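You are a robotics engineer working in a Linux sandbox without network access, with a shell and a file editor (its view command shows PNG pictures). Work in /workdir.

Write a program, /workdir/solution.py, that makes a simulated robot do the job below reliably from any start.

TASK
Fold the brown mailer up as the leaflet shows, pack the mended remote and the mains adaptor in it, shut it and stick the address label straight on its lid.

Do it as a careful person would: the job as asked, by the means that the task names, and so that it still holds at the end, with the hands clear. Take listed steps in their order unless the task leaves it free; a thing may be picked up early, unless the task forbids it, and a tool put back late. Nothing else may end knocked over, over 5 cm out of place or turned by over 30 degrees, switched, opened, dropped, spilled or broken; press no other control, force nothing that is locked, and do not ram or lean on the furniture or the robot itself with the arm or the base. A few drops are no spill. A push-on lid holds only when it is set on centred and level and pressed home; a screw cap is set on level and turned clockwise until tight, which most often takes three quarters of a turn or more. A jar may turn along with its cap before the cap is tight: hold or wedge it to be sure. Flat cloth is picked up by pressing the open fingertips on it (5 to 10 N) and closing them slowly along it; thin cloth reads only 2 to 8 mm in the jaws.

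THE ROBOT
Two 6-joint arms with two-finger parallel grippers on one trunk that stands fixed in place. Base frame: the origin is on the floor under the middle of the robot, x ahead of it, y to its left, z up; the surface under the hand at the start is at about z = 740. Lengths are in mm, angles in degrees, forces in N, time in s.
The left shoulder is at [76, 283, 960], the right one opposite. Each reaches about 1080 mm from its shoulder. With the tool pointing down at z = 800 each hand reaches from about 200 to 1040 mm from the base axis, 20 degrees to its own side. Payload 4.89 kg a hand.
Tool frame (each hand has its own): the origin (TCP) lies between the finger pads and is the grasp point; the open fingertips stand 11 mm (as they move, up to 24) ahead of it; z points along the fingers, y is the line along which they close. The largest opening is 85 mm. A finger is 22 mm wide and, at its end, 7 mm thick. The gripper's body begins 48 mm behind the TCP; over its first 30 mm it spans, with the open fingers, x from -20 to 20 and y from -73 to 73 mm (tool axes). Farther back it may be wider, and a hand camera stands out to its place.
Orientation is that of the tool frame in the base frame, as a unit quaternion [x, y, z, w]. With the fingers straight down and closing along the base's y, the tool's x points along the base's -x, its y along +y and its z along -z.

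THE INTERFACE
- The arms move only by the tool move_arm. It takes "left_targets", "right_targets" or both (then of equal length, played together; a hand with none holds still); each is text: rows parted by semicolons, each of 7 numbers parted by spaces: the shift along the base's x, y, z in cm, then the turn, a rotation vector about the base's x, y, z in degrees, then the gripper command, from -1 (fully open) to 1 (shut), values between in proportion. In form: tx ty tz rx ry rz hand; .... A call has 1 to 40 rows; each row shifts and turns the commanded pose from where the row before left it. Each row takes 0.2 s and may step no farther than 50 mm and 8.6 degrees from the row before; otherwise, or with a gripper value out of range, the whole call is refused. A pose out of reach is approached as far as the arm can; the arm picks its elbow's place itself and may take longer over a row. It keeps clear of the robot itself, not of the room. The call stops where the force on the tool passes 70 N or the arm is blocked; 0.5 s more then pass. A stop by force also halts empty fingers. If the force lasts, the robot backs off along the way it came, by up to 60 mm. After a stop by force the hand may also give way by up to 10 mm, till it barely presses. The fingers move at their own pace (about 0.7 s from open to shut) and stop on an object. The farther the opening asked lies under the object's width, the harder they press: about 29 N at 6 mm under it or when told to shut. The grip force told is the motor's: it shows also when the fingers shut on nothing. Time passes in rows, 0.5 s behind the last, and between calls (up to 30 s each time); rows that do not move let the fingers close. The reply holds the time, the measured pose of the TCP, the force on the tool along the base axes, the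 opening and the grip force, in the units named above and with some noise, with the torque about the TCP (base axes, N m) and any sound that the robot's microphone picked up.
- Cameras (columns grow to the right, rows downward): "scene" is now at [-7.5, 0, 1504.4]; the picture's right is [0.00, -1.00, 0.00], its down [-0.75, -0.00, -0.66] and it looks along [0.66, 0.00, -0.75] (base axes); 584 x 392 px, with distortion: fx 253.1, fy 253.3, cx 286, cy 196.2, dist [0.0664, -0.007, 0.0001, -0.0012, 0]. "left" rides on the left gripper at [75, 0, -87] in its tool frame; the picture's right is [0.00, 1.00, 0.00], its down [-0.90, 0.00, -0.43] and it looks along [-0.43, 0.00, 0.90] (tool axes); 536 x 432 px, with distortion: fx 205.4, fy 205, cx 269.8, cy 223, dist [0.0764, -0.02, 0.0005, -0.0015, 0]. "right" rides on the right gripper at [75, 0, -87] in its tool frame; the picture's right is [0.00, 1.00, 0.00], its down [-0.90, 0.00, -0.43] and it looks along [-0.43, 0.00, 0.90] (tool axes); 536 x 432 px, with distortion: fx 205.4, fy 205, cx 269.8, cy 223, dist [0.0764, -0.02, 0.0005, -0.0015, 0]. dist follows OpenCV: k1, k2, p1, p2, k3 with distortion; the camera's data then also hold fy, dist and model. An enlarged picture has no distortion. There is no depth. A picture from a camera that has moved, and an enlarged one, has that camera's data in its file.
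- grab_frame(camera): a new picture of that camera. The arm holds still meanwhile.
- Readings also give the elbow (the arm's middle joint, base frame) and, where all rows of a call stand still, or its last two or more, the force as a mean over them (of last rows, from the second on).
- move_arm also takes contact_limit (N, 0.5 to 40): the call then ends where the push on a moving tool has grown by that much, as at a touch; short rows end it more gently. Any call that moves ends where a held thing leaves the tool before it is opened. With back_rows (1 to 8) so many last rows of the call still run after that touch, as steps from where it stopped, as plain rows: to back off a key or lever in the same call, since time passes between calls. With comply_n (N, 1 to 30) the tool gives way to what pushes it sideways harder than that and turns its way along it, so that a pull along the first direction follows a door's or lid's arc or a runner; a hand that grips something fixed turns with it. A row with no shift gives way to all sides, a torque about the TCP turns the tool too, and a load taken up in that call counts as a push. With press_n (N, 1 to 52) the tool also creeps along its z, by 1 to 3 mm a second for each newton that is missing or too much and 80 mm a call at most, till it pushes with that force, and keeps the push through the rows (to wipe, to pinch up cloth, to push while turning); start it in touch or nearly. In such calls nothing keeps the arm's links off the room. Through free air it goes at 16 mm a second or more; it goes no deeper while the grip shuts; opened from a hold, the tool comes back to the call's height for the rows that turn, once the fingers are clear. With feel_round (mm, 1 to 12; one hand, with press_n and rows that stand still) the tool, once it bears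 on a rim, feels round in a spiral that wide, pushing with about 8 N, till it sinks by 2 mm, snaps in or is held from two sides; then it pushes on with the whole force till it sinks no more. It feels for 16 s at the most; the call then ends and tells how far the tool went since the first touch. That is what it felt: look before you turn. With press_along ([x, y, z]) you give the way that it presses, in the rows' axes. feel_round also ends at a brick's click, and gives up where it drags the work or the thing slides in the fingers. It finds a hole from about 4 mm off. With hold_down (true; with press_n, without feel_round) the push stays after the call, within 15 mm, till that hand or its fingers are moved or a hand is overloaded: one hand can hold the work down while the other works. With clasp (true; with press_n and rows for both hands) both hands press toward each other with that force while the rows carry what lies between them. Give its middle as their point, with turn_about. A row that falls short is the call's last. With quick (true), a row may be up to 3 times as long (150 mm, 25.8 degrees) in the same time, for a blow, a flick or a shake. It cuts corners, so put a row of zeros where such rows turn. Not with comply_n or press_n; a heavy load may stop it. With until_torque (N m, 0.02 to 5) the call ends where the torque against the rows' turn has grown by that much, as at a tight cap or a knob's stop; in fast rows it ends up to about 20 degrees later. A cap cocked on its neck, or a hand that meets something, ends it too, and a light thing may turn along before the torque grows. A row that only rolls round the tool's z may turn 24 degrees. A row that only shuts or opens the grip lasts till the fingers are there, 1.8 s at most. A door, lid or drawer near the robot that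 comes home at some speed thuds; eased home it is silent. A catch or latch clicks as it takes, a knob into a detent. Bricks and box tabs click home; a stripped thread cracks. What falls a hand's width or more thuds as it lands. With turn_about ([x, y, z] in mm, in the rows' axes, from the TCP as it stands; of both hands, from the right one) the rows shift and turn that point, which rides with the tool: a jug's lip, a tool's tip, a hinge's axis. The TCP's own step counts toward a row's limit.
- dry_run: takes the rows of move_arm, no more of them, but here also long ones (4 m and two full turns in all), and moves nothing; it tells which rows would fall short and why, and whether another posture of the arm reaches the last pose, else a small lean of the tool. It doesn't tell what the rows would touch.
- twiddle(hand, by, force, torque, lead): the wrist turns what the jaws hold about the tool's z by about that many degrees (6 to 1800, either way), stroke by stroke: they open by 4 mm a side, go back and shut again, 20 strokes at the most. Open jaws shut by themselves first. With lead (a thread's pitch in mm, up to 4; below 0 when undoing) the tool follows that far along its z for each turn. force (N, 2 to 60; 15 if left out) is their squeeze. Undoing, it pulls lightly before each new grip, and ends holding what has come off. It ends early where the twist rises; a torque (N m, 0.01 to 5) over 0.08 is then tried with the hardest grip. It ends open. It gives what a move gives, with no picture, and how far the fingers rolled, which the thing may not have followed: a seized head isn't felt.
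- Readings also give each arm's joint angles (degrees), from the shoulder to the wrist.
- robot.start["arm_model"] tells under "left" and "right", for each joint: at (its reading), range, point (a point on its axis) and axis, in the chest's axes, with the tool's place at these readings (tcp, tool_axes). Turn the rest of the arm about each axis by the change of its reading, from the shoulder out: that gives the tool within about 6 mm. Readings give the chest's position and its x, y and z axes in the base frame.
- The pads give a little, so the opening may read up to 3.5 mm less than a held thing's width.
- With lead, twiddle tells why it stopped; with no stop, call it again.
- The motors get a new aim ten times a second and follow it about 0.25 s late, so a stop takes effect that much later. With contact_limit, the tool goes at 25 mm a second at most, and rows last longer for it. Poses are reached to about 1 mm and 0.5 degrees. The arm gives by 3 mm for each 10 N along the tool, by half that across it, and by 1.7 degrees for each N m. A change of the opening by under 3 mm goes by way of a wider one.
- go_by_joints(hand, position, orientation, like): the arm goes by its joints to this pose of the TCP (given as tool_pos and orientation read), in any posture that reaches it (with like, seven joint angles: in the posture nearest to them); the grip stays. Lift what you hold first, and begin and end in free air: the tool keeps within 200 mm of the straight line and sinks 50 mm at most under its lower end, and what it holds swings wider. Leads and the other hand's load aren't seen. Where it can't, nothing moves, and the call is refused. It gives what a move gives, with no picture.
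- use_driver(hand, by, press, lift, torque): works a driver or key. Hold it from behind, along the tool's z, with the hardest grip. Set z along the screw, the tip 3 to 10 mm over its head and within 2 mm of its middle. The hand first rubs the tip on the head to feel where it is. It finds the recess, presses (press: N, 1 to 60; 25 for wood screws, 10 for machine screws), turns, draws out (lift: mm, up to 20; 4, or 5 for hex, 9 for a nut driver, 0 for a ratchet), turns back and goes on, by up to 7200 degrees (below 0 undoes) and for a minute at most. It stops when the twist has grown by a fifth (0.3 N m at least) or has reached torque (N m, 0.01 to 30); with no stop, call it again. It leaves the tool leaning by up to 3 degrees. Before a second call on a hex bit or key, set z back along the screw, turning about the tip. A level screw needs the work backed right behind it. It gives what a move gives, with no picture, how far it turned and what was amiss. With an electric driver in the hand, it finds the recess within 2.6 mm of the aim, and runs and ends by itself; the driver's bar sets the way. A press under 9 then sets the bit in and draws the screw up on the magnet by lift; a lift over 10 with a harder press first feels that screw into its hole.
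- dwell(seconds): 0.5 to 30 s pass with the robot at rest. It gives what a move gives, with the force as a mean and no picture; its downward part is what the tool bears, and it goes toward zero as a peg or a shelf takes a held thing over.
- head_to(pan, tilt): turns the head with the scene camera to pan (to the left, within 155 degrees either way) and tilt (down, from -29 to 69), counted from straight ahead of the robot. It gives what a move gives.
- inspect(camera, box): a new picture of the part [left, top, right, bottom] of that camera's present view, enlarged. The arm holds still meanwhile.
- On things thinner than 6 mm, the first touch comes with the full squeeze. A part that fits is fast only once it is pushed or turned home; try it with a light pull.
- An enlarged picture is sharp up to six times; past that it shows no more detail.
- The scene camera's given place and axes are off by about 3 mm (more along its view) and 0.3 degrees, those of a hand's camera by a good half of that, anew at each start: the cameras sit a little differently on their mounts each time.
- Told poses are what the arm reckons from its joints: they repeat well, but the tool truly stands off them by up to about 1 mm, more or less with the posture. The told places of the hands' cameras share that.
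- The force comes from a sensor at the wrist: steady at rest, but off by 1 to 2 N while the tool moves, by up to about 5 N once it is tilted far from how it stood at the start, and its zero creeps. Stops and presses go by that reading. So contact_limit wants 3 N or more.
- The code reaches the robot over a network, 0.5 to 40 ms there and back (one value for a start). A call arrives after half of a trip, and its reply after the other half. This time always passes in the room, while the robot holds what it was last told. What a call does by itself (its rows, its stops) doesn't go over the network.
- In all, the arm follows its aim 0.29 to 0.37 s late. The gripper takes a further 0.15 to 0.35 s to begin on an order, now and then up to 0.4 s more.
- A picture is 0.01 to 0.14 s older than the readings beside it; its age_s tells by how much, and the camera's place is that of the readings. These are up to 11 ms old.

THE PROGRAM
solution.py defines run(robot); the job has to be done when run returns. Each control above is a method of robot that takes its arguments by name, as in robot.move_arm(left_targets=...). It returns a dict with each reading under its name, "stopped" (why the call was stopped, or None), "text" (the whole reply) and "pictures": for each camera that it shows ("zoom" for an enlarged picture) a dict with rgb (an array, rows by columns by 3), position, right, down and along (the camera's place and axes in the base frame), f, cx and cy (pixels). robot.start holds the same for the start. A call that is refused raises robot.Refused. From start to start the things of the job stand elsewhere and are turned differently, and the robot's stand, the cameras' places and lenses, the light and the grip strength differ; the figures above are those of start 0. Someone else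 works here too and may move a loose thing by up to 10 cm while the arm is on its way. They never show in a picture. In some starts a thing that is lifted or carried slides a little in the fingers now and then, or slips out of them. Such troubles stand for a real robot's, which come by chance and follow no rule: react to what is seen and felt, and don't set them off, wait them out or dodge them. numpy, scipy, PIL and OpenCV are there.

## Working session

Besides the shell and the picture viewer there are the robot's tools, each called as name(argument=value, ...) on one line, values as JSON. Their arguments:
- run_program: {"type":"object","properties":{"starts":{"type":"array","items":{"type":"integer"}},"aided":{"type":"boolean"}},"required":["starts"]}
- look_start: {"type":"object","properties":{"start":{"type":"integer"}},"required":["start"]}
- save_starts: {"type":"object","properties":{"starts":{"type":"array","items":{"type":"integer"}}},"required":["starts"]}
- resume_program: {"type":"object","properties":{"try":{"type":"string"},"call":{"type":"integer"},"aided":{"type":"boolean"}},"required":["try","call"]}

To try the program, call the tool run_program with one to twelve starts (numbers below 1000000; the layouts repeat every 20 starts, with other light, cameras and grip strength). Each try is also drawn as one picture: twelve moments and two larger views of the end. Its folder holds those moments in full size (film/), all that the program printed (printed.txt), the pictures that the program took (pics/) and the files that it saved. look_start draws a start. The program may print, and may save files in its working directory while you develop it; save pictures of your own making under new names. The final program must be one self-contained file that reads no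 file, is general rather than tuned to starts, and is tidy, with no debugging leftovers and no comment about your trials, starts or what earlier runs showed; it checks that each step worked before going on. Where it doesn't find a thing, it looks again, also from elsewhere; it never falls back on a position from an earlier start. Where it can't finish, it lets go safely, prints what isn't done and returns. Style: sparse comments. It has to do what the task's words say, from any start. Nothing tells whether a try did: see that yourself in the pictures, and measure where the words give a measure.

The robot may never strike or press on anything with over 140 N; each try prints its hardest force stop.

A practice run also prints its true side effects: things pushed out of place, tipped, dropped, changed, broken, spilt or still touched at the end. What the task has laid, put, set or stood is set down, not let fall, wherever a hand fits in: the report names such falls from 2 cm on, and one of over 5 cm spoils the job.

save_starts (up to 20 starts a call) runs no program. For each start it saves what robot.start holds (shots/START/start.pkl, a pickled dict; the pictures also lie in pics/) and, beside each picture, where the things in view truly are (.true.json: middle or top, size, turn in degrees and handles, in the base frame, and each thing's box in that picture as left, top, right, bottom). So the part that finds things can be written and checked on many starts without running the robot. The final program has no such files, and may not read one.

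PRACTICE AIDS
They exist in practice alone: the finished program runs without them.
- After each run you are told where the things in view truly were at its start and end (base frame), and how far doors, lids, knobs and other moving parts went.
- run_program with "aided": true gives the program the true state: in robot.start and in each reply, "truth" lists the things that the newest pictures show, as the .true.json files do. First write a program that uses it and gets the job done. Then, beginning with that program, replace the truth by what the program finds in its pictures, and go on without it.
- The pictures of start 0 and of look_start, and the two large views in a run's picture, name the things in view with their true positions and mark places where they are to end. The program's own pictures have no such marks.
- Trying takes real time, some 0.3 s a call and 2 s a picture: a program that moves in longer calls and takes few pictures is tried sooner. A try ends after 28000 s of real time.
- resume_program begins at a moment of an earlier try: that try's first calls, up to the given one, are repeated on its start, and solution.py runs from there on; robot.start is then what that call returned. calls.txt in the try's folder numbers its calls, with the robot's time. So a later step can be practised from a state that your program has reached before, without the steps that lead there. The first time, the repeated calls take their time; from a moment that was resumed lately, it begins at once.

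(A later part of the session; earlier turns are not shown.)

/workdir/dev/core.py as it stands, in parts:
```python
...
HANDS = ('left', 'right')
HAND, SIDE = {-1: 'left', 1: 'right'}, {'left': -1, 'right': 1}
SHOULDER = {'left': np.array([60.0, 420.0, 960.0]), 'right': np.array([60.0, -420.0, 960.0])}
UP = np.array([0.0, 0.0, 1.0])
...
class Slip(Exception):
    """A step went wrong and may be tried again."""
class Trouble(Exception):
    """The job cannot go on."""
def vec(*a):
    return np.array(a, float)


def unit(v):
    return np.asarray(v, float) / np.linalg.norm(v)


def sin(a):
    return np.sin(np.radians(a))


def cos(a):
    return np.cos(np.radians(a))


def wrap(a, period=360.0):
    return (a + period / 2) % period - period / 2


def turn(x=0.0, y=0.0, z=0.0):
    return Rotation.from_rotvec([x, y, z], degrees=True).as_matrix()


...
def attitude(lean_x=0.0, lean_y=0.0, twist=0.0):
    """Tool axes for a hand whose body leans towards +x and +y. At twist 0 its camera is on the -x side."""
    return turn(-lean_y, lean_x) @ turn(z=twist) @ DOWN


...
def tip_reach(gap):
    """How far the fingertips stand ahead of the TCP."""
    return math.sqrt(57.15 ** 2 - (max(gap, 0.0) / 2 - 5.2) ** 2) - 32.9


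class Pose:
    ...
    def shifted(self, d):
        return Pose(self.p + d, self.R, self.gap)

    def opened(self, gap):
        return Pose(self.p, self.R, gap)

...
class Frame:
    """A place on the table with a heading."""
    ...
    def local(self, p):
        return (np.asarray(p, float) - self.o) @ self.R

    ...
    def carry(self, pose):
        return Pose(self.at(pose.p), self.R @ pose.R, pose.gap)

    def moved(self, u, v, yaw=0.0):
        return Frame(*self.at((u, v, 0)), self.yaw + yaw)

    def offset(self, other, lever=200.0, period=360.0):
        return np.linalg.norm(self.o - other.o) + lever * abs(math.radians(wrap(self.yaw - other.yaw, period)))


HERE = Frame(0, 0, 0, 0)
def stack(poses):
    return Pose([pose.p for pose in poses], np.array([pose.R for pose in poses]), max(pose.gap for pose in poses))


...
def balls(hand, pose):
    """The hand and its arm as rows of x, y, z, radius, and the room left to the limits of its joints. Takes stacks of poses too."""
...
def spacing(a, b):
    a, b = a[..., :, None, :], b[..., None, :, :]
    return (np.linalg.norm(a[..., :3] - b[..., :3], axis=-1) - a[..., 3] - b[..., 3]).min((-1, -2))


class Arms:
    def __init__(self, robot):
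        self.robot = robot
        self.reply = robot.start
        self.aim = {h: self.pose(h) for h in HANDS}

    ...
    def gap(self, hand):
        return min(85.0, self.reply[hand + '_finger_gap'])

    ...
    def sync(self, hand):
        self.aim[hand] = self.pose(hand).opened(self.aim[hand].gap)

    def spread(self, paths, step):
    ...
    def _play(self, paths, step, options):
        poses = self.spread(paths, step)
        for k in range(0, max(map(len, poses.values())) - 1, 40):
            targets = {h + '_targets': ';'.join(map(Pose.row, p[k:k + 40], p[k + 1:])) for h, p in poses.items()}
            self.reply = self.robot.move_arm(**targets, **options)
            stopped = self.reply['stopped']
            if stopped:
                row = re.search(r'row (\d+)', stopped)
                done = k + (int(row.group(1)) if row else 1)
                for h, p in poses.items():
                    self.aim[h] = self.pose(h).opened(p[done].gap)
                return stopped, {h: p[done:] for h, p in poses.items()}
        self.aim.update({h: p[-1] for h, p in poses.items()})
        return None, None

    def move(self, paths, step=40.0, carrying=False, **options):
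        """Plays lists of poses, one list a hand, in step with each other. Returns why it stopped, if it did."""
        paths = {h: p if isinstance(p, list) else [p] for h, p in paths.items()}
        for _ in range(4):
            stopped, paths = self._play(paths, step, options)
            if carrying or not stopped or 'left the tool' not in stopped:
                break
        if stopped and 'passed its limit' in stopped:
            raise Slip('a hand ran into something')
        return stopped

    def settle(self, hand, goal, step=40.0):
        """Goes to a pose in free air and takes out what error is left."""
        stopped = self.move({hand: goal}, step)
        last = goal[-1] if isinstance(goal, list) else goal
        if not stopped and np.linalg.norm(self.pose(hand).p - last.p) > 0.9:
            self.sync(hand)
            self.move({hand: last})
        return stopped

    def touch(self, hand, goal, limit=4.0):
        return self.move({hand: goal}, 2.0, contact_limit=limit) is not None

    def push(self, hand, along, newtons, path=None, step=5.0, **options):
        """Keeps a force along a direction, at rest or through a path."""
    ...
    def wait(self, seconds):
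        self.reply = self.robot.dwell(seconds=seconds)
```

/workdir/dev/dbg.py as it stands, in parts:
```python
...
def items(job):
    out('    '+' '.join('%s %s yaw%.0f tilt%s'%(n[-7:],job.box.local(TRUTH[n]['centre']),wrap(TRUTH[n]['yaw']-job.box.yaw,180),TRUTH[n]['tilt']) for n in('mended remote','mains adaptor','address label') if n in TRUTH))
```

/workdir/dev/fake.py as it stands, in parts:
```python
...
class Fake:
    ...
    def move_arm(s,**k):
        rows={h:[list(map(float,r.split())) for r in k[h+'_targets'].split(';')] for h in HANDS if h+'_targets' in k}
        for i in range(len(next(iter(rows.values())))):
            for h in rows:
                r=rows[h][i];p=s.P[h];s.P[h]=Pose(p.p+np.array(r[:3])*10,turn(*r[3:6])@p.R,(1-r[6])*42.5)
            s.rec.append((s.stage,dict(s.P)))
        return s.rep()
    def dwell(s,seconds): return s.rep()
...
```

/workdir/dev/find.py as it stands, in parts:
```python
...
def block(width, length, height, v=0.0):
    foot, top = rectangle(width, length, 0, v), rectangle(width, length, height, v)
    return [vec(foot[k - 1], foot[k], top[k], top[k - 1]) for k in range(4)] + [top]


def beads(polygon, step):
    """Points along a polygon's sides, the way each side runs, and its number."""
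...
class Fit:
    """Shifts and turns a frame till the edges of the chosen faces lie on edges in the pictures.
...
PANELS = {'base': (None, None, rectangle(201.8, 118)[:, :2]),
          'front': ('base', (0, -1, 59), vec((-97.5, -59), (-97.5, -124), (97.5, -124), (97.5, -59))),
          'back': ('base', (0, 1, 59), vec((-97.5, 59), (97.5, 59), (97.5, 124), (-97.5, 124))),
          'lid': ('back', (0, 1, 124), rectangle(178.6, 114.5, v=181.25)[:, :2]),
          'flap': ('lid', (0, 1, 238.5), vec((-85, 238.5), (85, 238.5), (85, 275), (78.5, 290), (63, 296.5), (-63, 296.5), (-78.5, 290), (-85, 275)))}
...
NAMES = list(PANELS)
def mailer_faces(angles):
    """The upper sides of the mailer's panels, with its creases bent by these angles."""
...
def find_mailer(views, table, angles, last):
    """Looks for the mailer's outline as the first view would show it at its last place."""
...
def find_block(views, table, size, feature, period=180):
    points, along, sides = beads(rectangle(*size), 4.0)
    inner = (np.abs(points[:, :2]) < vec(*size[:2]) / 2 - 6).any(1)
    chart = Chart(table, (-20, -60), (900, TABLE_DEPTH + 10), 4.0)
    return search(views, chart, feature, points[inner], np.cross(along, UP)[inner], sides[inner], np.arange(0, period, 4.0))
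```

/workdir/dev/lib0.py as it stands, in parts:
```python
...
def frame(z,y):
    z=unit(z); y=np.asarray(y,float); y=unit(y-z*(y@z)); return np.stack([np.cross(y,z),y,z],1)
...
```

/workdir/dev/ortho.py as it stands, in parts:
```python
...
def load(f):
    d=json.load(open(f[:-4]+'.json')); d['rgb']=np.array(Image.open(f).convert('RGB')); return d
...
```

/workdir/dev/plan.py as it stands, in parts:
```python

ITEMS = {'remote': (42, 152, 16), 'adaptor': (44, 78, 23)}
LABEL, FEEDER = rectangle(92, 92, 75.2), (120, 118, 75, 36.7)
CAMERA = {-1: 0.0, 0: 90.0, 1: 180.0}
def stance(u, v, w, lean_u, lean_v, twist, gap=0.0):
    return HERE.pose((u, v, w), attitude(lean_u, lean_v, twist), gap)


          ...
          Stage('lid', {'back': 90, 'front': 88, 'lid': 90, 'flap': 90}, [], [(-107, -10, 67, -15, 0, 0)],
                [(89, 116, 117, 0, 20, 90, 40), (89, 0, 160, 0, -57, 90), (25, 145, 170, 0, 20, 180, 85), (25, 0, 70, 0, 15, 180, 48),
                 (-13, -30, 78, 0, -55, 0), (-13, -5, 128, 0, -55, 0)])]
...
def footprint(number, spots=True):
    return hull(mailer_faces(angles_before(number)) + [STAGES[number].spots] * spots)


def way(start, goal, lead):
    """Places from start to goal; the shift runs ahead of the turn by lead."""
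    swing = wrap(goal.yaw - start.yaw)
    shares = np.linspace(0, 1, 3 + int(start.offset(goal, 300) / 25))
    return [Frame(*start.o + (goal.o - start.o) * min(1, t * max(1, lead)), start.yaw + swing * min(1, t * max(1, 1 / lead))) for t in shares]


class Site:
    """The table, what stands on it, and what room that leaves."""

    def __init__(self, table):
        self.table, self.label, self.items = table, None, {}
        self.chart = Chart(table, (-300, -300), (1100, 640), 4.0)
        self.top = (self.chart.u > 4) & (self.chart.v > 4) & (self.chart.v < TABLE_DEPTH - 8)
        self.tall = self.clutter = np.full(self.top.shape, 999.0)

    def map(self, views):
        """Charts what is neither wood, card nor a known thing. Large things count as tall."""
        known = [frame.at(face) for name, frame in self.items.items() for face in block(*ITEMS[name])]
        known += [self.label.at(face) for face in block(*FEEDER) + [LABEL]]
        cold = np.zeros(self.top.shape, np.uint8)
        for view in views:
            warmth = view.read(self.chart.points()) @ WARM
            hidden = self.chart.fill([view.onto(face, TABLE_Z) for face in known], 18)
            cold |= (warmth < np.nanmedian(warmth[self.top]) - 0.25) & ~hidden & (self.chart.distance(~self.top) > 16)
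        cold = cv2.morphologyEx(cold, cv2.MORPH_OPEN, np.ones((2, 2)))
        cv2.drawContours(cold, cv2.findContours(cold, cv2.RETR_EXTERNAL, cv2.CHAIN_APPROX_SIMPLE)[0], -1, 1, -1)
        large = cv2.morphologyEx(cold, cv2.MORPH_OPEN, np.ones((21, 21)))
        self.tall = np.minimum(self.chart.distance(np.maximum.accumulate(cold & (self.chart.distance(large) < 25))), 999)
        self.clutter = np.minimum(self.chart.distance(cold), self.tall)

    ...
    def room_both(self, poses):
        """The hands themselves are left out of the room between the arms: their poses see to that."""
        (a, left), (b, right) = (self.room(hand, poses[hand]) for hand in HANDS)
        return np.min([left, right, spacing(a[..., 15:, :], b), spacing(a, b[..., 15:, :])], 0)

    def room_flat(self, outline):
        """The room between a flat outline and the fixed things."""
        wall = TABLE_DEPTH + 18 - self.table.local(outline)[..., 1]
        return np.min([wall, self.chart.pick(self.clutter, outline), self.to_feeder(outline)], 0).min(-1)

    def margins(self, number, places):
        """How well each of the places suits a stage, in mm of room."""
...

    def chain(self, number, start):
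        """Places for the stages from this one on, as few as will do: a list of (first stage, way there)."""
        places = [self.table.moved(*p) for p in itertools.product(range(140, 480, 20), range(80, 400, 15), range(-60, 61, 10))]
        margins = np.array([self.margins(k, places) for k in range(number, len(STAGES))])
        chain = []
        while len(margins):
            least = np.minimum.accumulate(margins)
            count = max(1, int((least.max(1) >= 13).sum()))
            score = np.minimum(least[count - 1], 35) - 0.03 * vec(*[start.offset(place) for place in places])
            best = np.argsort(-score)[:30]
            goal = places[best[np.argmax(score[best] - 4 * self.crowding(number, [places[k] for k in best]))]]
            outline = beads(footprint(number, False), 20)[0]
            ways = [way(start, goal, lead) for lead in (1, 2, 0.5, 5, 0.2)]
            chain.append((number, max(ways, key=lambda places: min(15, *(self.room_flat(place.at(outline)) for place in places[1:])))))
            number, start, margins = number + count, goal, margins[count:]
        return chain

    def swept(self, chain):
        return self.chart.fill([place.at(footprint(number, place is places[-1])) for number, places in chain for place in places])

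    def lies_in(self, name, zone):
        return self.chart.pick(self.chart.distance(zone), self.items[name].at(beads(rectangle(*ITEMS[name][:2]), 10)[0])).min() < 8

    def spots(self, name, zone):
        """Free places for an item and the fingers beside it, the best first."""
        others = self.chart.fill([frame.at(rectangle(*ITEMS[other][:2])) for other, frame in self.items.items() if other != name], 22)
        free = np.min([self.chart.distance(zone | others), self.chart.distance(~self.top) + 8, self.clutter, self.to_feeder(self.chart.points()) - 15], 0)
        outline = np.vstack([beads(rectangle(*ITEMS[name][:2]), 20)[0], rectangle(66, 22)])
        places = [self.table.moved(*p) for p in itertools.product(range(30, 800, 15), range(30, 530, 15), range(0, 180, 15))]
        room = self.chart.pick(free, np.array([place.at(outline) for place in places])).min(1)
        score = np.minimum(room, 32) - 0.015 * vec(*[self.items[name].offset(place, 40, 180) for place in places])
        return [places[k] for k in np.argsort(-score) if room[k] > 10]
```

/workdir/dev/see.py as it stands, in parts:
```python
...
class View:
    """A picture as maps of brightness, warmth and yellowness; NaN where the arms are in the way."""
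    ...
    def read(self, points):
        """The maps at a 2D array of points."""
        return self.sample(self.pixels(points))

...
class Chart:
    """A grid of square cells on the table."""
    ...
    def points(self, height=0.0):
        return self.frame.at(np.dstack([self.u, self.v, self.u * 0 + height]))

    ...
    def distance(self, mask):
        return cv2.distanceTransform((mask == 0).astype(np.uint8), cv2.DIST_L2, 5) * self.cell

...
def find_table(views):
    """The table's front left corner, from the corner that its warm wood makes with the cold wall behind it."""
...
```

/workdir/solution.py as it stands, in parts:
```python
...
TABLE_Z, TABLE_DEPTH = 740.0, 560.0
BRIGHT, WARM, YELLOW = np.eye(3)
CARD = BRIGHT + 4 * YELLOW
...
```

```bash
cd /workdir/dev; python3 - <<'E'
s=open('plan.py').read()
s=s.replace("(25, 145, 170, 0, 20, 180, 85)","(25, 60, 220, 0, 15, 180, 85)")
s=s.replace("ITEMS = {'remote': (42, 152, 16), 'adaptor': (44, 78, 23)}","ITEMS = {'remote': (42, 152, 16), 'adaptor': (43, 83, 23)}")
open('plan.py','w').write(s)
s=open('core.py').read()
s=s.replace('''    def move(self, paths, step=40.0, carrying=False, **options):''','''    def move(self, paths, step=40.0, **options):''')
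s=s.replace("if carrying or not stopped or","if not stopped or")
s=s.replace('''            self.reply = self.robot.move_arm(**targets, **options)
''','''            self.reply = self.robot.move_arm(**targets, **options)
            self.clicks += self.reply.get('heard', '').count('click')
''')
s=s.replace('''        self.reply = robot.start
''','''        self.reply, self.clicks = robot.start, 0
''')
a=s.index('    def settle');b=s.index('    def touch')
s=s[:a]+'''    def settle(self, hand, goal, step=40.0):
        """Feels its way through free air to a pose and takes out what error is left."""
        if self.move({hand: goal}, step, contact_limit=7):
            raise Slip('something is in the way of the %s hand' % hand)
        if np.linalg.norm(self.pose(hand).p - goal.p) > 0.9:
            self.sync(hand)
            self.move({hand: goal})

'''+s[b:]
s=s.replace('''        self.reply = self.robot.dwell(seconds=seconds)''','''        self.reply = self.robot.dwell(seconds=seconds)
        self.clicks += self.reply.get('heard', '').count('click')''')
open('core.py','w').write(s)
E
cat > work.py <<'E'


GIVE = 0.25
GRASP_HEIGHT = {'remote': 5.0, 'adaptor': 12.0}


class Worker:
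    """Finds the things, gets the hands about, and shifts things on the table."""

    def __init__(self, robot):
        self.robot, self.arms = robot, Arms(robot)
        self.mounts = {hand: np.zeros(6) for hand in HANDS}
        self.site = self.box = self.holder = self.load = None
        self.angles = {}

    def look(self, hands=HANDS):
        self.arms.wait(0.5)
        return [View(self.robot.grab_frame(camera=h)['pictures'][h], self.arms.shapes(), h, self.mounts[h]) for h in hands]

    def lookout(self, hand, place, height, twist=90.0):
        toward = unit(place.local(SHOULDER[hand])[:2])
        poses = [place.pose((0, 0, 0), attitude(*toward * lean, twist), z=height) for lean in range(0, 43, 6)]
        return poses[np.argmax(np.minimum(self.site.room(hand, stack(poses))[1], 20))]

    def look_over(self, point, apart, height, twists=(90.0, 90.0)):
        """Pictures from both hands, one on each side of a point on the table."""
        middle = Frame(*point[:2], TABLE_Z, self.site.table.yaw)
        pairs = [{h: self.lookout(h, middle.moved(SIDE[h] * (apart / 2 + wide), 0), height, twist) for h, twist in zip(HANDS, twists)}
                 for wide in (0, 30, 60, 90, 120)]
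        self.travel(max(pairs, key=lambda pair: min(self.site.room_both(pair), 15)))
        return self.look()

    def fit_mailer(self, views, guess, **options):
        sure = [k for k, name in enumerate(NAMES) if is_sure(name, self.angles)]
        return Fit(views, guess, mailer_faces(self.angles), sure, CARD, **options)

    def spot_item(self, views, name):
        width, length, height = ITEMS[name]
        _, guess = find_block(views, self.site.table, (width, length, 0.6 * height), -WARM)
        fit = fit_item(views, guess, name)
        return fit.frame if fit.share() > 0.6 else None

    def survey(self):
        table = find_table([View(self.robot.start['pictures']['scene'], self.arms.shapes())])
        for pan in (-30, 20, -55):
            if table is None:
                self.robot.head_to(pan=pan, tilt=45)
                table = find_table([View(self.robot.grab_frame(camera='scene')['pictures']['scene'], self.arms.shapes())])
        if table is None:
            raise Trouble('the table was not found')
        self.site = site = Site(table)
        for along, deep in ((410, 215), (340, 150), (470, 290)):
            self.rise(HANDS, 320)
            views = self.look_over(table.at((along, deep, 0)), 420, 380) + self.look_over(table.at((along - 20, deep, 0)), 260, 380, (0, 180))
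            mailer = self.fit_mailer(views, find_mailer(views, table, {}, table.moved(0, 0))[1], learn=True)
            if not mailer.share() > 0.75:
                continue
            self.box, self.mounts = mailer.frame, {view.camera: view.mount for view in views}
            self.site = site = Site(find_table(views) or table)
            site.label, site.items = find_label(views, table), {name: self.spot_item(views, name) for name in ITEMS}
            if site.label and all(site.items.values()):
                return site.map(views)
            site.items = {}
        raise Trouble('the mailer, the remote, the adaptor and the label were not all found')

    def overview(self):
        """Finds the mailer afresh from above, and returns the pictures."""
        for shift in ((0, 0, 0), (60, -70, 0), (-60, 70, 0)):
            views = self.look_over(self.box.at((0, 40, 0)) + self.site.table.R @ shift, 260, 300)
            fit = self.fit_mailer(views, self.box)
            if not fit.share() > 0.75:
                fit = self.fit_mailer(views, find_mailer(views, self.site.table, self.angles, self.box)[1])
            if fit.share() > 0.7:
                self.box = fit.frame
                return views
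        raise Trouble('the mailer was not found again')

    def fix(self, hands=HANDS):
        """Corrects the mailer's place from where the hands are."""
        fit = self.fit_mailer(self.look(hands), self.box, reaches=(7, 4, 3))
        if fit.share() < 0.5 or fit.frame.offset(self.box, 100) > 14:
            raise Slip('the mailer is not where it was')
        if fit.share() >= 0.5:
            self.box = fit.frame

    def seek(self, name):
        """Finds an item afresh, first where it was last."""
        last, table = self.site.items[name], self.site.table
        for point in (last.o, table.at((250, 200, 0)), table.at((300, 380, 0)), table.at((550, 200, 0))):
            found = self.spot_item(self.look_over(point, 260, 330), name)
            if found:
                self.site.items[name] = found
                return found
        raise Trouble('the %s was not found again' % name)

    def safe(self):
        return max(90.0, 25 + max(face[:, 2].max() for face in mailer_faces(self.angles)))

    def over(self, pose, height):
        tip = pose.p[2] + pose.R[2, 2] * tip_reach(pose.gap)
        return pose.shifted(UP * max(0.0, TABLE_Z + height - tip))

    def rise(self, hands, height):
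        arms = self.arms
        if self.holder and self.holder[0] in hands:
            self.let_up()
        paths = {h: self.over(arms.aim[h], height) for h in hands}
        paths = {h: pose for h, pose in paths.items() if pose.p[2] > arms.aim[h].p[2] + 1}
        if paths:
            arms.move(paths)
        for h in paths:
            arms.sync(h)

    def aside(self, hand, other):
        """A resting pose, clear of the other hand's pose."""
        outward = -SIDE[hand]
        poses = [Frame(*SHOULDER[hand][:2], TABLE_Z, outward * a).pose((380, 0, 320), attitude()) for a in range(0, 61, 12)]
        shapes, room = self.site.room(hand, stack(poses))
        return poses[np.argmax(2 * np.minimum(room, 25) + np.minimum(spacing(shapes, balls(HAND[outward], other)[0]), 170) / 4)]

    def alone(self, hand, pose):
        other = HAND[-SIDE[hand]]
        return {hand: pose, other: self.aside(other, pose)}

    def room_along(self, paths):
        poses = self.arms.spread({h: paths.get(h, [self.arms.aim[h]]) for h in HANDS}, 30.0)
        (a, left), (b, right) = (self.site.room(h, stack(poses[h])) for h in HANDS)
        return np.min([left, right, spacing(a, b)], 0)

    def travel(self, goals, height=None):
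        """Brings the hands over their goals, above the things on the table and past each other."""
        arms, height = self.arms, height or self.safe()
        self.rise(goals, height)
        goals = {h: self.over(goal, height) for h, goal in goals.items()}
        ways = {}
        for h, goal in goals.items():
            now, rest = arms.aim[h], self.aside(h, arms.aim[HAND[-SIDE[h]]]).opened(goal.gap)
            ways[h] = [[goal]], [[goal, goal], [now, goal], [rest, goal], [self.over(now, 320), self.over(goal, 320)]]
        routes = [dict(zip(goals, paths)) for k in (0, 1) for paths in itertools.product(*(ways[h][k] for h in goals))]
        routes = [{h: path + [goals[h]] * (path[-1] is not goals[h]) for h, path in route.items()} for route in routes]
        best = -np.inf, None
        for route in routes:
            room = self.room_along(route)
            lack = room.min() - min(15, room[0] - 3, room[-1] - 3)
            best = max(best, (lack, route), key=lambda pair: pair[0])
            if lack >= 0:
                break
        if best[0] < -25:
            raise Trouble('the hands have no way past each other')
        if arms.move(best[1]):
            raise Slip('a hand was stopped on its way')

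    def hold(self, hand, pose, newtons, brace=(0, 0)):
        """Pins the card down with a fingertip, braced against the push to come."""
        arms = self.arms
        arms.settle(hand, pose.shifted(UP * 8), 10)
        zero = arms.force(hand)
        arms.move({hand: pose.shifted(-UP * 1.5)}, 5)
        self.holder = hand, arms.tip(hand)
        self.bear(hand, UP * newtons - self.box.R @ vec(*brace, 0), (0.7, 1), zero)
        if (arms.force(hand) - zero)[2] < newtons / 3:
            raise Slip('the finger found no card to hold')
        arms.push(hand, -UP, newtons, [arms.aim[hand]] * 3, hold_down=True)
        self.follow()

    def bear(self, hand, force, shares, zero):
        """Leans on what the hand touches till it is pushed back with this force."""
        arms = self.arms
        for share in shares:
            miss = force * share - (arms.force(hand) - zero)
            arms.move({hand: arms.aim[hand].shifted(-miss * GIVE * (1, 1, 1.3))}, 3)

    def let_up(self):
        hand, self.holder = self.holder[0], None
        self.arms.move({hand: self.arms.aim[hand].shifted(UP * 22)}, 6)
        self.arms.sync(hand)

    def follow(self):
        """The card moves with the finger that holds it down."""
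        hand, was = self.holder
        now = self.arms.tip(hand)
        self.box.o[:2] += (now - was)[:2]
        self.holder = hand, now

    def pinch(self, hand, what):
        self.arms.grip(hand, 0)
        if not 1.5 < self.arms.gap(hand) < 8:
            raise Slip('the fingers missed the ' + what)

    def let_go(self, hand, gap, back):
        self.arms.grip(hand, gap)
        self.arms.move({hand: self.arms.aim[hand].shifted(-self.arms.aim[hand].R[:, 2] * back)}, 15)

    def drag(self, places):
        """Takes the mailer through the places, or as far as the hands can in one go."""
        arms, site, upright = self.arms, self.site, 'front' in self.angles
        if upright:
            grips = [{h: stance(0, -62.5, 42, 0, -3, twist, 30)} for h in HANDS for twist in (0, 180)]
        else:
            twist = 90 + wrap(site.table.yaw - places[len(places) // 2].yaw)
            spots = vec((-133, 0), (133, 0), (-204, 0), (204, 0), (0, -91), *[(0, 181)] * ('back' not in self.angles))
            grips = [{'left': stance(*a, 3, *unit(a - b) * lean, twist), 'right': stance(*b, 3, *unit(b - a) * lean, twist)}
                     for a, b in itertools.permutations(spots, 2) if np.linalg.norm(a - b) > 220 for lean in (0, 15)]

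        def merit(grip):
            poses = {h: stack([place.carry(pose) for place in places]) for h, pose in grip.items()}
            rooms = [site.room(h, pose)[1] for h, pose in poses.items()]
            rooms += [site.chart.pick(site.inside, pose.p + 24 * pose.R[..., 2]) - 8 for pose in poses.values() if not upright]
            room = np.minimum.accumulate(np.min(rooms + [site.room_both(poses)] if len(poses) > 1 else rooms, 0))
            return int((room > 3).sum()), room[room > 3].min(initial=60)

        grip = max(grips, key=merit)
        places = places[1:merit(grip)[0]]
        if not places:
            raise Trouble('the mailer is out of reach')
        goals = {h: self.box.carry(pose) for h, pose in grip.items()}
        self.travel(self.alone(*goals.popitem()) if upright else goals)
        self.fix(list(grip))
        zero = {}
        for h, pose in grip.items():
            arms.settle(h, self.box.carry(pose).shifted(UP * 8 * (not upright)), 10)
            zero[h] = arms.force(h)[2]
            if upright:
                self.pinch(h, 'front wall')
        sink = {h: 0.0 for h in grip}
        for place in [self.box] * 3 * (not upright) + places:
            arms.move({h: place.carry(pose).shifted(-UP * sink[h]).opened(0) for h, pose in grip.items()}, 8)
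            sink = {h: sink[h] + (12 + zero[h] - arms.force(h)[2]) * GIVE * (not upright) for h in grip}
        self.box = places[-1]
        for h in grip if upright else ():
            self.let_go(h, 24, 45)
        self.overview()

    def grasp(self, hand, name, place):
        """The room at the better of the two grasps of an item at a place, and that grasp."""
        poses = [place.pose((0, 0, GRASP_HEIGHT[name]), attitude(0, 0, twist), ITEMS[name][0]) for twist in (90, 270)]
        room = np.min([self.site.room(hand, stack(poses).shifted(UP * up))[1] for up in (0, 120)], 0)
        return room.max(), poses[np.argmax(room)]

    def pick(self, hand, name):
        arms, width = self.arms, ITEMS[name][0]
        ready = lambda: self.grasp(hand, name, self.site.items[name])[1].opened(width + 24)
        self.travel(self.alone(hand, ready()))
        for height in (None, 50):
            if height:
                arms.settle(hand, self.over(ready(), height), 20)
            fit = fit_item(self.look([hand]), self.site.items[name], name)
            if fit.share() < 0.5:
                self.seek(name)
                raise Slip('the %s is not where it was' % name)
            self.site.items[name] = fit.frame
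        arms.settle(hand, self.over(ready(), 40))
        arms.settle(hand, ready(), 8)
        arms.grip(hand, 0)
        if abs(arms.gap(hand) - width) > 5:
            raise Slip('the fingers missed the ' + name)
        self.load = hand, name
        arms.move({hand: arms.aim[hand].shifted(UP * 30)}, 8)
        self.check_load()

    def check_load(self):
        hand, name = self.load
        if self.arms.gap(hand) < ITEMS[name][0] - 8:
            self.load = None
            self.site.items[name] = Frame(*self.arms.tip(hand)[:2], TABLE_Z, self.site.items[name].yaw)
            self.seek(name)
            raise Slip('the %s slipped out' % name)

    def set_down(self, goal, play):
        """Lowers the load till it touches, and lets it go."""
        arms, (hand, name) = self.arms, self.load
        goal = goal.opened(0)
        arms.settle(hand, goal.shifted(UP * 20), 10)
        self.check_load()
        arms.touch(hand, goal.shifted(-UP), 5)
        self.load = None
        self.let_go(hand, ITEMS[name][0] + play, 85)

    def park(self, name, zone):
        """Sets an item down out of the mailer's way."""
        options = ((spot, hand) for spot in self.site.spots(name, zone)[:400] for hand in ([self.load[0]] if self.load else HANDS))
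        spot, hand = next(((spot, hand) for spot, hand in options if self.grasp(hand, name, spot)[0] > 10
                           and (self.load or self.grasp(hand, name, self.site.items[name])[0] > 0)), (None, None))
        if spot is None:
            raise Trouble('there is no place to put the %s aside' % name)
        if not self.load:
            self.pick(hand, name)
        goal = self.grasp(hand, name, spot)[1].opened(0)
        self.travel(self.alone(hand, goal), self.safe() + 10)
        self.check_load()
        self.set_down(goal, 20)
        self.site.items[name] = spot

    def make_room(self, number):
        """Moves the items and the mailer as far as a stage needs it."""
        site = self.site
        if number and site.margins(number, [self.box])[0] >= 4:
            chain = [(number, [self.box])]
        else:
            chain = site.chain(number, self.box)
        zone = site.swept(chain)
        for name in sorted(site.items, key=lambda name: not self.load or name != self.load[1]):
            if site.lies_in(name, zone) or self.load:
                self.park(name, zone)
        goal = chain[0][1][-1]
        for _ in range(4):
            if self.box.offset(goal) < 12:
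                return
            self.drag(site.way(number, self.box, goal))
        if site.margins(number, [self.box])[0] < 0:
            raise Trouble('the mailer could not be brought within reach')

    def withdraw(self):
        """Lets go of the card and takes the hands up."""
        for hand in HANDS:
            if not self.holder or self.holder[0] != hand:
                self.arms.sync(hand)
                if 0.3 < self.arms.gap(hand) < 25 and self.arms.aim[hand].gap < 1:
                    self.let_go(hand, 25, 40)
        self.rise(HANDS, self.safe())
E
cat > job.py <<'E'


PACKING = {'remote': (27, 17, 3), 'adaptor': (-19, -4, 9)}
LID_TOP, LABEL_PLACE = 66.5, (20, 2)


class Job(Worker):
    def begin(self, work, ready, pin, newtons, brace=(0, 0)):
        """One hand pins the mailer down while the other waits over its first pose."""
        keep = HAND[-SIDE[work]]
        self.travel({work: self.box.carry(ready), keep: self.box.carry(pin)})
        self.fix()
        self.hold(keep, self.box.carry(pin), newtons, brace)
        self.fix([work])

    def confirm(self, angles):
        """Looks whether the creases stay bent."""
        self.angles.update(angles)
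        self.overview()

    def lift_edge(self, hand, R, hinge, outward, length, thrust):
        """Breaks a crease by pushing on the panel's edge and raising it by friction."""
        arms, box = self.arms, self.box
        hinge, outward = vec(*hinge, 1.5), vec(*outward, 0)
        inward = -box.R @ outward
        corner = dict(x=-11.0 * np.sign(R[:, 0] @ outward), y=-4.3 * np.sign(round(R[2, 1], 2)))

        def at(radius, angle, off=0.0):
            p = hinge + outward * (radius * cos(angle) + off * sin(angle)) + UP * (radius * sin(angle) - off * cos(angle))
            return box.pose(p, R, 0.0, **corner)

        arms.settle(hand, at(length + 8, 0, -6), 10)
        if arms.touch(hand, at(length + 8, 0, 7)):
            hinge[2] += arms.pose(hand).p[2] - at(length, 0, 1.5).p[2]
        radius, sink = length - thrust * GIVE * 0.6, 2.5
        arms.move({hand: at(length + 7, 0, 0.5)})
        zero = arms.force(hand)
        for _ in range(6):
            arms.move({hand: at(radius, 0, sink)}, 3)
            force = (zero - arms.force(hand)) @ inward
            high = arms.pose(hand).p[2] - at(length, 0, 1.5).p[2]
            if high > 0.7:
                sink += high
                arms.move({hand: [at(radius + force / 3 + 1, 0, sink - high)] * 2})
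            elif force > thrust - 2:
                break
            radius -= max(0.0, thrust - force) * GIVE * 1.1
        self.follow()
        shift = (arms.pose(hand).p - at(length, 0).p) @ box.R @ outward
        if abs(shift) > 9:
            raise Slip('the finger did not meet the edge')
        radius = length + (arms.aim[hand].p - arms.pose(hand).p) @ box.R @ outward
        box.o -= inward * shift
        arms.move({hand: [at(radius, a, sink) for a in range(3, 43, 3)]})
        if (zero - arms.force(hand)) @ inward < thrust / 4:
            raise Slip('the finger lost the edge')
        arms.move({hand: [at(length + 2, 42), at(length + 6, 20, 3), at(length + 6, 0, -3)]}, 10)
        self.follow()

    def beneath(self, R, hinge, outward, length, angle):
        """The pose in which the side of the finger bears a raised panel's edge."""
        hinge, outward = vec(*hinge, 1.5), vec(*outward, 0)
        slope = R[:, 2] @ outward / R[2, 2]
        edge = hinge + (outward * cos(angle) + UP * sin(angle)) * length + outward * 1.5 * sin(angle)
        depth = min(edge[2] - 5 - 22 * abs(slope), np.interp(angle, (20, 70), (20, 12)))
        return self.box.pose(edge - (UP + outward * slope) * depth, R, 0.0, x=-11.0 * np.sign(R[:, 0] @ outward))

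    def fold_over(self, hand, R, hinge, outward, length, to):
        """Pushes a raised panel over and keeps it there till the crease has set."""
        arms, box = self.arms, self.box
        root, out = vec(*hinge, 1.5), vec(*outward, 0)

        def under(angle):
            return self.beneath(R, hinge, outward, length, angle)

        def upon(angle):
            normal = out * sin(angle) - UP * cos(angle)
            stand = 1.5 + 11 * abs(normal @ R[:, 0]) + 4.3 * abs(normal @ R[:, 1])
            return box.pose(root + (out * cos(angle) + UP * sin(angle)) * (length - 19) + normal * stand, R)

        arms.move({hand: under(15).shifted(box.R @ out * 8)}, 15)
        sweep = [under(a) for a in range(15, 76, 6)] + [upon(a) for a in np.linspace(90, to, 8)]
        arms.move({hand: sweep}, 10)
        arms.wait(6)
        arms.move({hand: sweep[:9:-1] + [under(0.6 * to - 15)]}, 15)
        self.follow()

    def crease_wing(self, side):
        hand, R = HAND[side], attitude(-2 * side, 0, CAMERA[side])
        wing = (89.3 * side, 192), (side, 0), 55.7
        pin = HERE.pose((-25 * side, 192, 3), attitude(-20 * side, 0, CAMERA[-side]), x=11)
        self.begin(hand, HERE.pose((164 * side, 192, 0), R), pin, 26, (4 * side, 0))
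        self.lift_edge(hand, R, *wing, 11)
        self.fold_over(hand, attitude(8 * side, 0, CAMERA[side]), *wing, 160)
        self.confirm({('wing', side): 92})

    def crease_flap(self):
        R, flap = attitude(-22, -2, 90), ((0, 238.5), (0, 1), 58)
        self.begin('left', HERE.pose((0, 315, 0), R), stance(0, 145, 3, 22, 0, 90), 34, (0, 8))
        self.lift_edge('left', R, *flap, 16)
        self.fold_over('left', R, *flap, 93)
        self.confirm({'flap': 53})

    def raise_back(self):
        """Leads the back wall by the lid's wing, with the lid bent back out of the way."""
        arms = self.arms

        def on_wing(wall, lid, gap=0.0, frame=None):
            joint = vec(89.3, 59 + 65 * cos(wall), 1.5 + 65 * sin(wall))
            return (frame or self.box).pose(joint + turn(x=lid) @ vec(0, 62, 4 + tip_reach(0) - tip_reach(gap)), attitude(0, -lid, 90), gap)

        self.begin('right', on_wing(0, 0, 40, HERE), HERE.pose((-25, -25, 3), attitude(-15, -25, 90), x=11), 34)
        arms.settle('right', on_wing(0, 0, 40), 10)
        self.pinch('right', 'wing')
        turns = vec((0, 0), (0, 50), (0, 2), (55, 55), (40, 20), (45, 0), (60, 0), (90, 15), (120, 30), (140, 40), (155, 47))
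        for a, b in zip(turns, turns[1:]):
            arms.move({'right': [on_wing(*x) for x in np.linspace(a, b, 7)[1:]]}, 10)
        arms.wait(7)
        arms.move({'right': [on_wing(*x) for x in np.linspace(turns[-1], (90, 25), 11)[1:]]}, 10)
        self.let_go('right', 40, 60)
        self.follow()
        self.confirm({'back': 80, 'lid': -57, ('ear', -1, 1): -18, ('ear', 1, 1): -18})

    def raise_front(self):
        R = attitude(-15, 2, 90)
        self.begin('left', HERE.pose((22, -143, 0), R), HERE.pose((48, 20, 3), attitude(22, 0, 180), x=11), 38, (0, -9))
        self.lift_edge('left', R, (22, -59), (0, -1), 65, 15)
        self.fold_over('left', attitude(-20, -12, 90), (-35, -59), (0, -1), 65, 149)
        self.confirm({'front': 85, ('ear', -1, -1): -10, ('ear', 1, -1): -10})

    def fold_ear(self, side, end):
        arms, hand = self.arms, HAND[side]
        up, inner = vec(0, end * cos(85), sin(85)), vec(0, -end * sin(85), cos(85))

        def on_ear(angle, gap=0.0, height=34.0):
            along = vec(side * cos(angle), 0, 0) + inner * sin(angle)
            p = vec(97.4 * side, 59 * end, 1.5) + along * 45 + up * (height + tip_reach(0) - tip_reach(gap))
            return self.box.pose(p, attitude(0, 5 * end, 90 + side * end * (90 - angle)), gap)

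        self.travel({hand: on_ear(-8, 55)}, 85 if end < 0 else 110)
        arms.settle(hand, on_ear(-8, 55), 10)
        self.pinch(hand, 'ear')
        arms.move({hand: [on_ear(a) for a in np.linspace(-8, 150, 28)]}, 12)
        arms.wait(6)
        arms.move({hand: [on_ear(a) for a in np.linspace(150, 88, 9)]})
        if arms.gap(hand) < 1.5:
            raise Slip('the ear slipped out of the fingers')
        arms.grip(hand, 24)
        arms.move({hand: on_ear(88, 24, 85)})
        self.follow()
        self.angles['ear', side, end] = 88

    def raise_side(self, side):
        """Breaks the side wall's three creases and curls it up against the ears."""
        arms, hand = self.arms, HAND[side]
        R, panel = attitude(-2 * side, 0, CAMERA[side]), ((169 * side, 0), (side, 0), 66)

        def behind(u, w):
            return self.box.pose((u * side, 0, w), attitude(20 * side, 0, CAMERA[side]), x=-11)

        self.travel({hand: self.box.pose((254 * side, 0, 0), R)}, 85)
        self.lift_edge(hand, R, *panel, 9)
        sweep = [self.beneath(attitude(4 * side, 0, CAMERA[side]), *panel, a) for a in range(12, 55, 6)]
        arms.move({hand: sweep[0].shifted(self.box.R @ vec(8 * side, 0, 0))}, 15)
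        arc = [behind(*p) for p in ((195, 52), (186, 64), (176, 82), (150, 97), (115, 106), (82, 105), (66, 92), (62, 78))]
        arms.move({hand: sweep + arc}, 10)
        self.angles.update({('wall', side): 40, ('top', side): 12, ('inner', side): 30})
        arms.move({hand: [behind(75, 105), behind(120, 110), behind(205, 90)]}, 20)
        self.follow()

    def lock_side(self, side):
        """Gathers the wall between the fingers, then presses and rolls the palm on it till its tabs click."""
        arms, box, hand = self.arms, self.box, HAND[side]

        def astride(u, w, gap, out, ahead=0.0):
            return box.pose((u * side, ahead * 0.57, w), attitude(out * side, -ahead, 90), gap, y=-side * gap / 2)

        def rolled(angle, depth):
            Q = turn(*box.R @ vec(0, -angle * side, 0))
            return Pose(top + Q @ (start.p - top) - box.R @ vec(min(angle, 6) / 3 * side, 0, depth), Q @ start.R, start.gap)

        arms.move({hand: astride(200, 58, 52, 45)})
        gather = ((140, 58, 52, 45), (113, 52, 52, 42), (103.5, 56, 50, 20), (103, 56, 46, 0), (103, 46, 42, 0), (103, 40, 34, 0, 15),
                  (103, 36, 27, 0, 30), (103, 32, 21, 0, 42), (103, 27, 17, 0, 42))
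        arms.move({hand: [astride(*p) for p in gather]}, 8)
        zero, start, top = arms.force(hand), arms.aim[hand], box.at((96 * side, 0, 69))
        depth, arms.clicks = 5.0, 0
        for angle, newtons in [(0, 20), (3, 32), (6, 40), (6, 40)] + [(a, 40) for a in range(8, 25, 2)]:
            arms.move({hand: [rolled(angle, depth)] * 4})
            depth += min(8.0, (newtons - (arms.force(hand) - zero)[2]) * GIVE)
            if arms.clicks >= 2:
                break
        arms.move({hand: [rolled(angle - 2, depth)] * 6 + [rolled(4, depth)]})
        arms.wait(6)
        arms.move({hand: [astride(103, 30, 17, 0, 42), astride(107, 45, 22, 0, 42), astride(107, 85, 22, 0, 30)]}, 12)
        self.follow()
        if not arms.clicks:
            raise Slip('the tabs did not click')

    def fold_side(self, side):
        pin = HERE.pose((-40 * side, 0, 3), attitude(-22 * side, 0, CAMERA[-side]), x=11)
        self.begin(HAND[side], stance(170 * side, -60, 100, 0, 0, CAMERA[side]), pin, 26)
        for end in (-1, 1):
            if self.angles['ear', side, end] < 45:
                self.fold_ear(side, end)
        if ('wall', side) not in self.angles:
            self.raise_side(side)
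        self.lock_side(side)
        self.confirm({(part, side): 90 for part in ('wall', 'top', 'inner')} | {'front': 87, 'back': 85, 'lid': -60})

    def pack(self, name):
        (v, lean, floor), width = PACKING[name], ITEMS[name][0]

        def inside(hand):
            return self.box.pose((0, v, floor + width / 2 * sin(lean)), attitude(0, -lean, CAMERA[SIDE[hand]]), width, z=GRASP_HEIGHT[name])

        if not self.load:
            self.pick(max(HANDS, key=lambda h: min(self.grasp(h, name, self.site.items[name])[0], self.site.room(h, inside(h))[1], 40)), name)
        hand = self.load[0]
        other = HAND[-SIDE[hand]]
        watch = self.lookout(other, self.box.moved(SIDE[other] * 260, 0, wrap(self.site.table.yaw - self.box.yaw)), 300)
        self.travel({hand: inside(hand).opened(0), other: watch})
        self.check_load()
        self.fix()
        self.set_down(inside(hand), 9)
        del self.site.items[name]
        self.overview()

    def raise_lid(self):
        arms = self.arms

        def on_wing(lid, gap=0.0, frame=None):
            return (frame or self.box).pose(vec(89.3, 64.7, 66.3) + turn(x=lid) @ vec(0, 68, 24), attitude(0, 45 - lid, 90), gap)

        self.begin('right', on_wing(25, 40, HERE), stance(-107, -10, 67, -15, 0, 0), 12)
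        if self.angles['lid'] < -30:
            arms.settle('right', on_wing(25, 40), 10)
            self.pinch('right', 'wing')
            arms.move({'right': [on_wing(a) for a in np.linspace(25, 102, 16)] + [on_wing(102)] * 3 + [on_wing(90)]}, 10)
            self.angles['lid'] = -2
            self.let_go('right', 30, 60)

    def shut_lid(self):
        """With the lid and its tuck flap between the fingers, guides the flap in behind the front wall."""
        arms = self.arms

        def astride(angle, radius, gap, ahead):
            p = vec(25, 64.7, 66.3) + turn(x=angle) @ vec(0, radius, -1.5)
            return self.box.pose(p, attitude(0, -ahead, 180), gap, y=-gap / 2)

        self.raise_lid()
        stops = vec((68, 98, 85, -15), (100, 98, 85, -15), (125, 98, 85, -5), (145, 98, 85, 0), (145, 98, 50, 0), (145, 85, 49, 0), (145, 72, 48, 0),
                    (152, 72, 48, 7), (160, 72, 48, 15), (162, 72, 48, -5), (170, 72, 48, -15), (180, 72, 48, -15), (184, 72, 48, -15), (187, 72, 48, -15))
        self.travel({'right': astride(*stops[0])})
        arms.settle('right', astride(*stops[0]), 10)
        for a, b in zip(stops, stops[1:]):
            arms.move({'right': [astride(*x) for x in np.linspace(a, b, 6)]}, 10)
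        arms.wait(7)
        arms.move({'right': arms.aim['right'].shifted(UP * 60)}, 10)
        self.confirm({'back': 90, 'front': 88, 'lid': 90, 'flap': 90})

    def on_label(self, label, height, corner, twist, radius, angle, tilt=None, gap=0.0, finger=0):
        """A pose on the label's loose front strip, which hinges 15 mm before its middle."""
        R = attitude(0, (angle if tilt is None else tilt) - 90, twist)
        p = corner, -15.3 - radius * cos(angle), height + radius * sin(angle)
        return label.pose(p, R, gap, y=finger * np.sign(R[2, 1]) * gap / 2)

    def peel_label(self):
        """Lifts a corner of the label and draws it off. Returns which corner is held, and how."""
        arms, site = self.arms, self.site
        self.travel(self.alone('right', self.lookout('right', site.label.moved(0, -20), 190)), 190)
        fit = Fit(self.look(['right']), site.label, [LABEL], [0], BRIGHT, (7, 4, 3))
        if not fit.share() > 0.7:
            site.label = find_label(self.look_over(site.label.o, 260, 330), site.table) or site.label
            raise Slip('the label is not where it was')
        label = site.label = fit.frame

        def room(corner, twist, top):
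            poses = [self.on_label(label, 75.2, corner, twist, *p) for p in ((60, 35), (20, 35), (20, top), (110, top))]
            poses += [self.on_label(self.box.moved(*LABEL_PLACE), LID_TOP + up, corner, twist, 20, 35) for up in (0, 110)]
            return min(site.room('right', stack(poses), False)[1].min(), 20) + top / 10

        corner, twist, top = max(itertools.product((-33, 33), (0, 180), (90, 82, 75)), key=lambda way: room(*way))
        at = lambda *args: self.on_label(label, 75.2, corner, twist, *args)
        self.travel({'right': at(45, -12, 35, 22, -1)}, 130)
        for pose in (at(45, -12, 35, 22, -1), at(21, -18, 35, 22, -1), at(20, 35, 35, 22)):
            arms.settle('right', pose, 5)
        arms.grip('right', 0)
        arms.move({'right': [at(20, a) for a in np.linspace(35, top, 12)]}, 4)
        if arms.move({'right': at(20, top).shifted(UP * 100)}, 3, contact_limit=9):
            arms.move({'right': at(20, top)}, 3)
            raise Slip('the label would not come off')
        return corner, twist

    def stick_label(self):
        arms = self.arms
        corner, twist = self.peel_label()

        def arc(angle):
            return self.box.moved(*LABEL_PLACE).pose((corner, 46 - 78.5 * cos(angle), LID_TOP + 78.5 * sin(angle)), attitude(0, -55, twist))

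        self.travel({'right': arc(52), 'left': self.lookout('left', self.box.moved(-230, 0, wrap(self.site.table.yaw - self.box.yaw)), 260)}, 190)
        self.fix(['left'])
        at = lambda *args: self.on_label(self.box.moved(*LABEL_PLACE), LID_TOP, corner, twist, *args)
        arms.move({'right': arc(52)}, 15)
        arms.move({'right': [arc(a) for a in (44, 35, 25, 15)] + [at(20, 35)]}, 3)
        arms.move({'right': [at(20, 35, 35, 10, -1)] * 4})
        self.let_go('right', 10, 45)
        self.look(['left'])

    def press_label(self):
        arms, label = self.arms, self.box.moved(*LABEL_PLACE)
        R = attitude(0, 0, 90)
        self.travel(self.alone('right', label.pose((0, 0, LID_TOP), R)), 120)
        for v, u in itertools.product((31, 0, -31), (-31, 0, 31)):
            above = label.pose((u, v, LID_TOP + (8 if v >= 0 else 25)), R)
            arms.move({'right': [self.over(arms.aim['right'], above.p[2] - 24 - TABLE_Z), above]}, 15)
            arms.touch('right', label.pose((u, v, LID_TOP - 8), R), 7)
            arms.wait(0.5)
        self.overview()

    def steps(self):
        return [(0, 'crease the right wing', self.crease_wing, 1), (0, 'crease the left wing', self.crease_wing, -1),
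                (1, 'crease the tuck flap', self.crease_flap), (2, 'raise the back wall', self.raise_back),
                (3, 'raise the front wall', self.raise_front), (4, 'lock the right side', self.fold_side, 1),
                (5, 'lock the left side', self.fold_side, -1), (6, 'pack the remote', self.pack, 'remote'),
                (6, 'pack the adaptor', self.pack, 'adaptor'), (6, 'shut the lid', self.shut_lid),
                (6, 'stick the label on', self.stick_label), (6, 'press the label down', self.press_label)]

    def attempt(self, stage, what, step, *args):
        for _ in range(4):
            try:
                if not self.load or stage < 6:
                    self.make_room(stage)
                return step(*args)
            except Slip as slip:
                print('Trying again to %s: %s.' % (what, slip))
                self.withdraw()
                self.overview()
        raise Trouble('it did not work in four tries')


def run(robot):
    job = Job(robot)
    steps = job.steps()
    try:
        job.survey()
        while steps:
            job.attempt(*steps[0])
            steps.pop(0)
    except (Trouble, Slip, robot.Refused) as trouble:
        print('Stopped: %s. Not done: %s.' % (trouble, ', '.join(step[1] for step in steps)))
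        job.withdraw()
E
cat >> find.py <<'E'


def is_sure(name, angles):
    """Whether a panel's place is known well enough to fit: it lies flat, or a locked side holds it."""
    locked = [angles.get(('wall', s)) == 90 for s in (-1, 1)]
    if all(locked) and (name in ('front', 'back') or name == 'lid' and angles['lid'] == 90):
        return True
    while name != 'base':
        if angles.get(name, 0) and not (name[0] in ('wall', 'top', 'inner') and locked[name[1] > 0]):
            return False
        name = PANELS[name][0]
    return True


def fit_item(views, guess, name):
    return Fit(views, guess, block(*ITEMS[name]), range(5), -WARM, (10, 7, 5, 4, 3))


def find_label(views, table):
    """The white square, turned so that its feeder lies behind it."""
    _, square = find_block(views, table, (92, 92, LABEL[0, 2]), BRIGHT, 90)
    behind = Chart(HERE, (-50, 55), (51, 91), 5.0).points(LABEL[0, 2])

    def warmth(place):
        values = vec(*[view.read(place.at(behind)) @ WARM for view in views])
        return np.nanmean(values) if np.isfinite(values).any() else np.inf

    fit = Fit(views, min((square.moved(0, 0, a) for a in (0, 90, 180, 270)), key=warmth), [LABEL], [0], BRIGHT, (6, 4, 3))
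    return fit.frame if fit.share() > 0.75 else None
E
python3 - <<'E'
s=open('/workdir/dev/plan.py').read()
a=s.index('def way(');b=s.index('class Site')
s=s[:a]+s[b:]
s=s.replace('''            outline = beads(footprint(number, False), 20)[0]
            ways = [way(start, goal, lead) for lead in (1, 2, 0.5, 5, 0.2)]
            chain.append((number, max(ways, key=lambda places: min(15, *(self.room_flat(place.at(outline)) for place in places[1:])))))
''','''            chain.append((number, self.way(number, start, goal)))
''')
s=s.replace('''    def chain(self''','''    def way(self, number, start, goal):
        """Places from start to goal, with the shift ahead of the turn or behind it if the fixed things call for that."""
        swing, shares = wrap(goal.yaw - start.yaw), np.linspace(0, 1, 3 + int(start.offset(goal, 300) / 25))
        ways = [[Frame(*start.o + (goal.o - start.o) * min(1, t * max(1, lead)), start.yaw + swing * min(1, t * max(1, 1 / lead))) for t in shares]
                for lead in (1, 2, 0.5, 5, 0.2)]
        outline = beads(footprint(number, False), 20)[0]
        return max(ways, key=lambda places: min(15, *(self.room_flat(place.at(outline)) for place in places[1:])))

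    def chain(self''')
s=s.replace('''        self.tall = self.clutter''','''        self.inside = self.chart.distance(~self.top)
        self.tall = self.clutter''')
s=s.replace("(self.chart.distance(~self.top) > 16)","(self.inside > 16)").replace("self.chart.distance(~self.top) + 8","self.inside + 8")
s=s.replace("- 0.03 * vec(*[start.offset(place) for place in places])","- 0.03 * vec(*[start.offset(place) for place in places]) + 10 * (least[count - 1] >= 13)")
open('/workdir/dev/plan.py','w').write(s)
E
python3 --version
```

```text
Python 3.13.15
```

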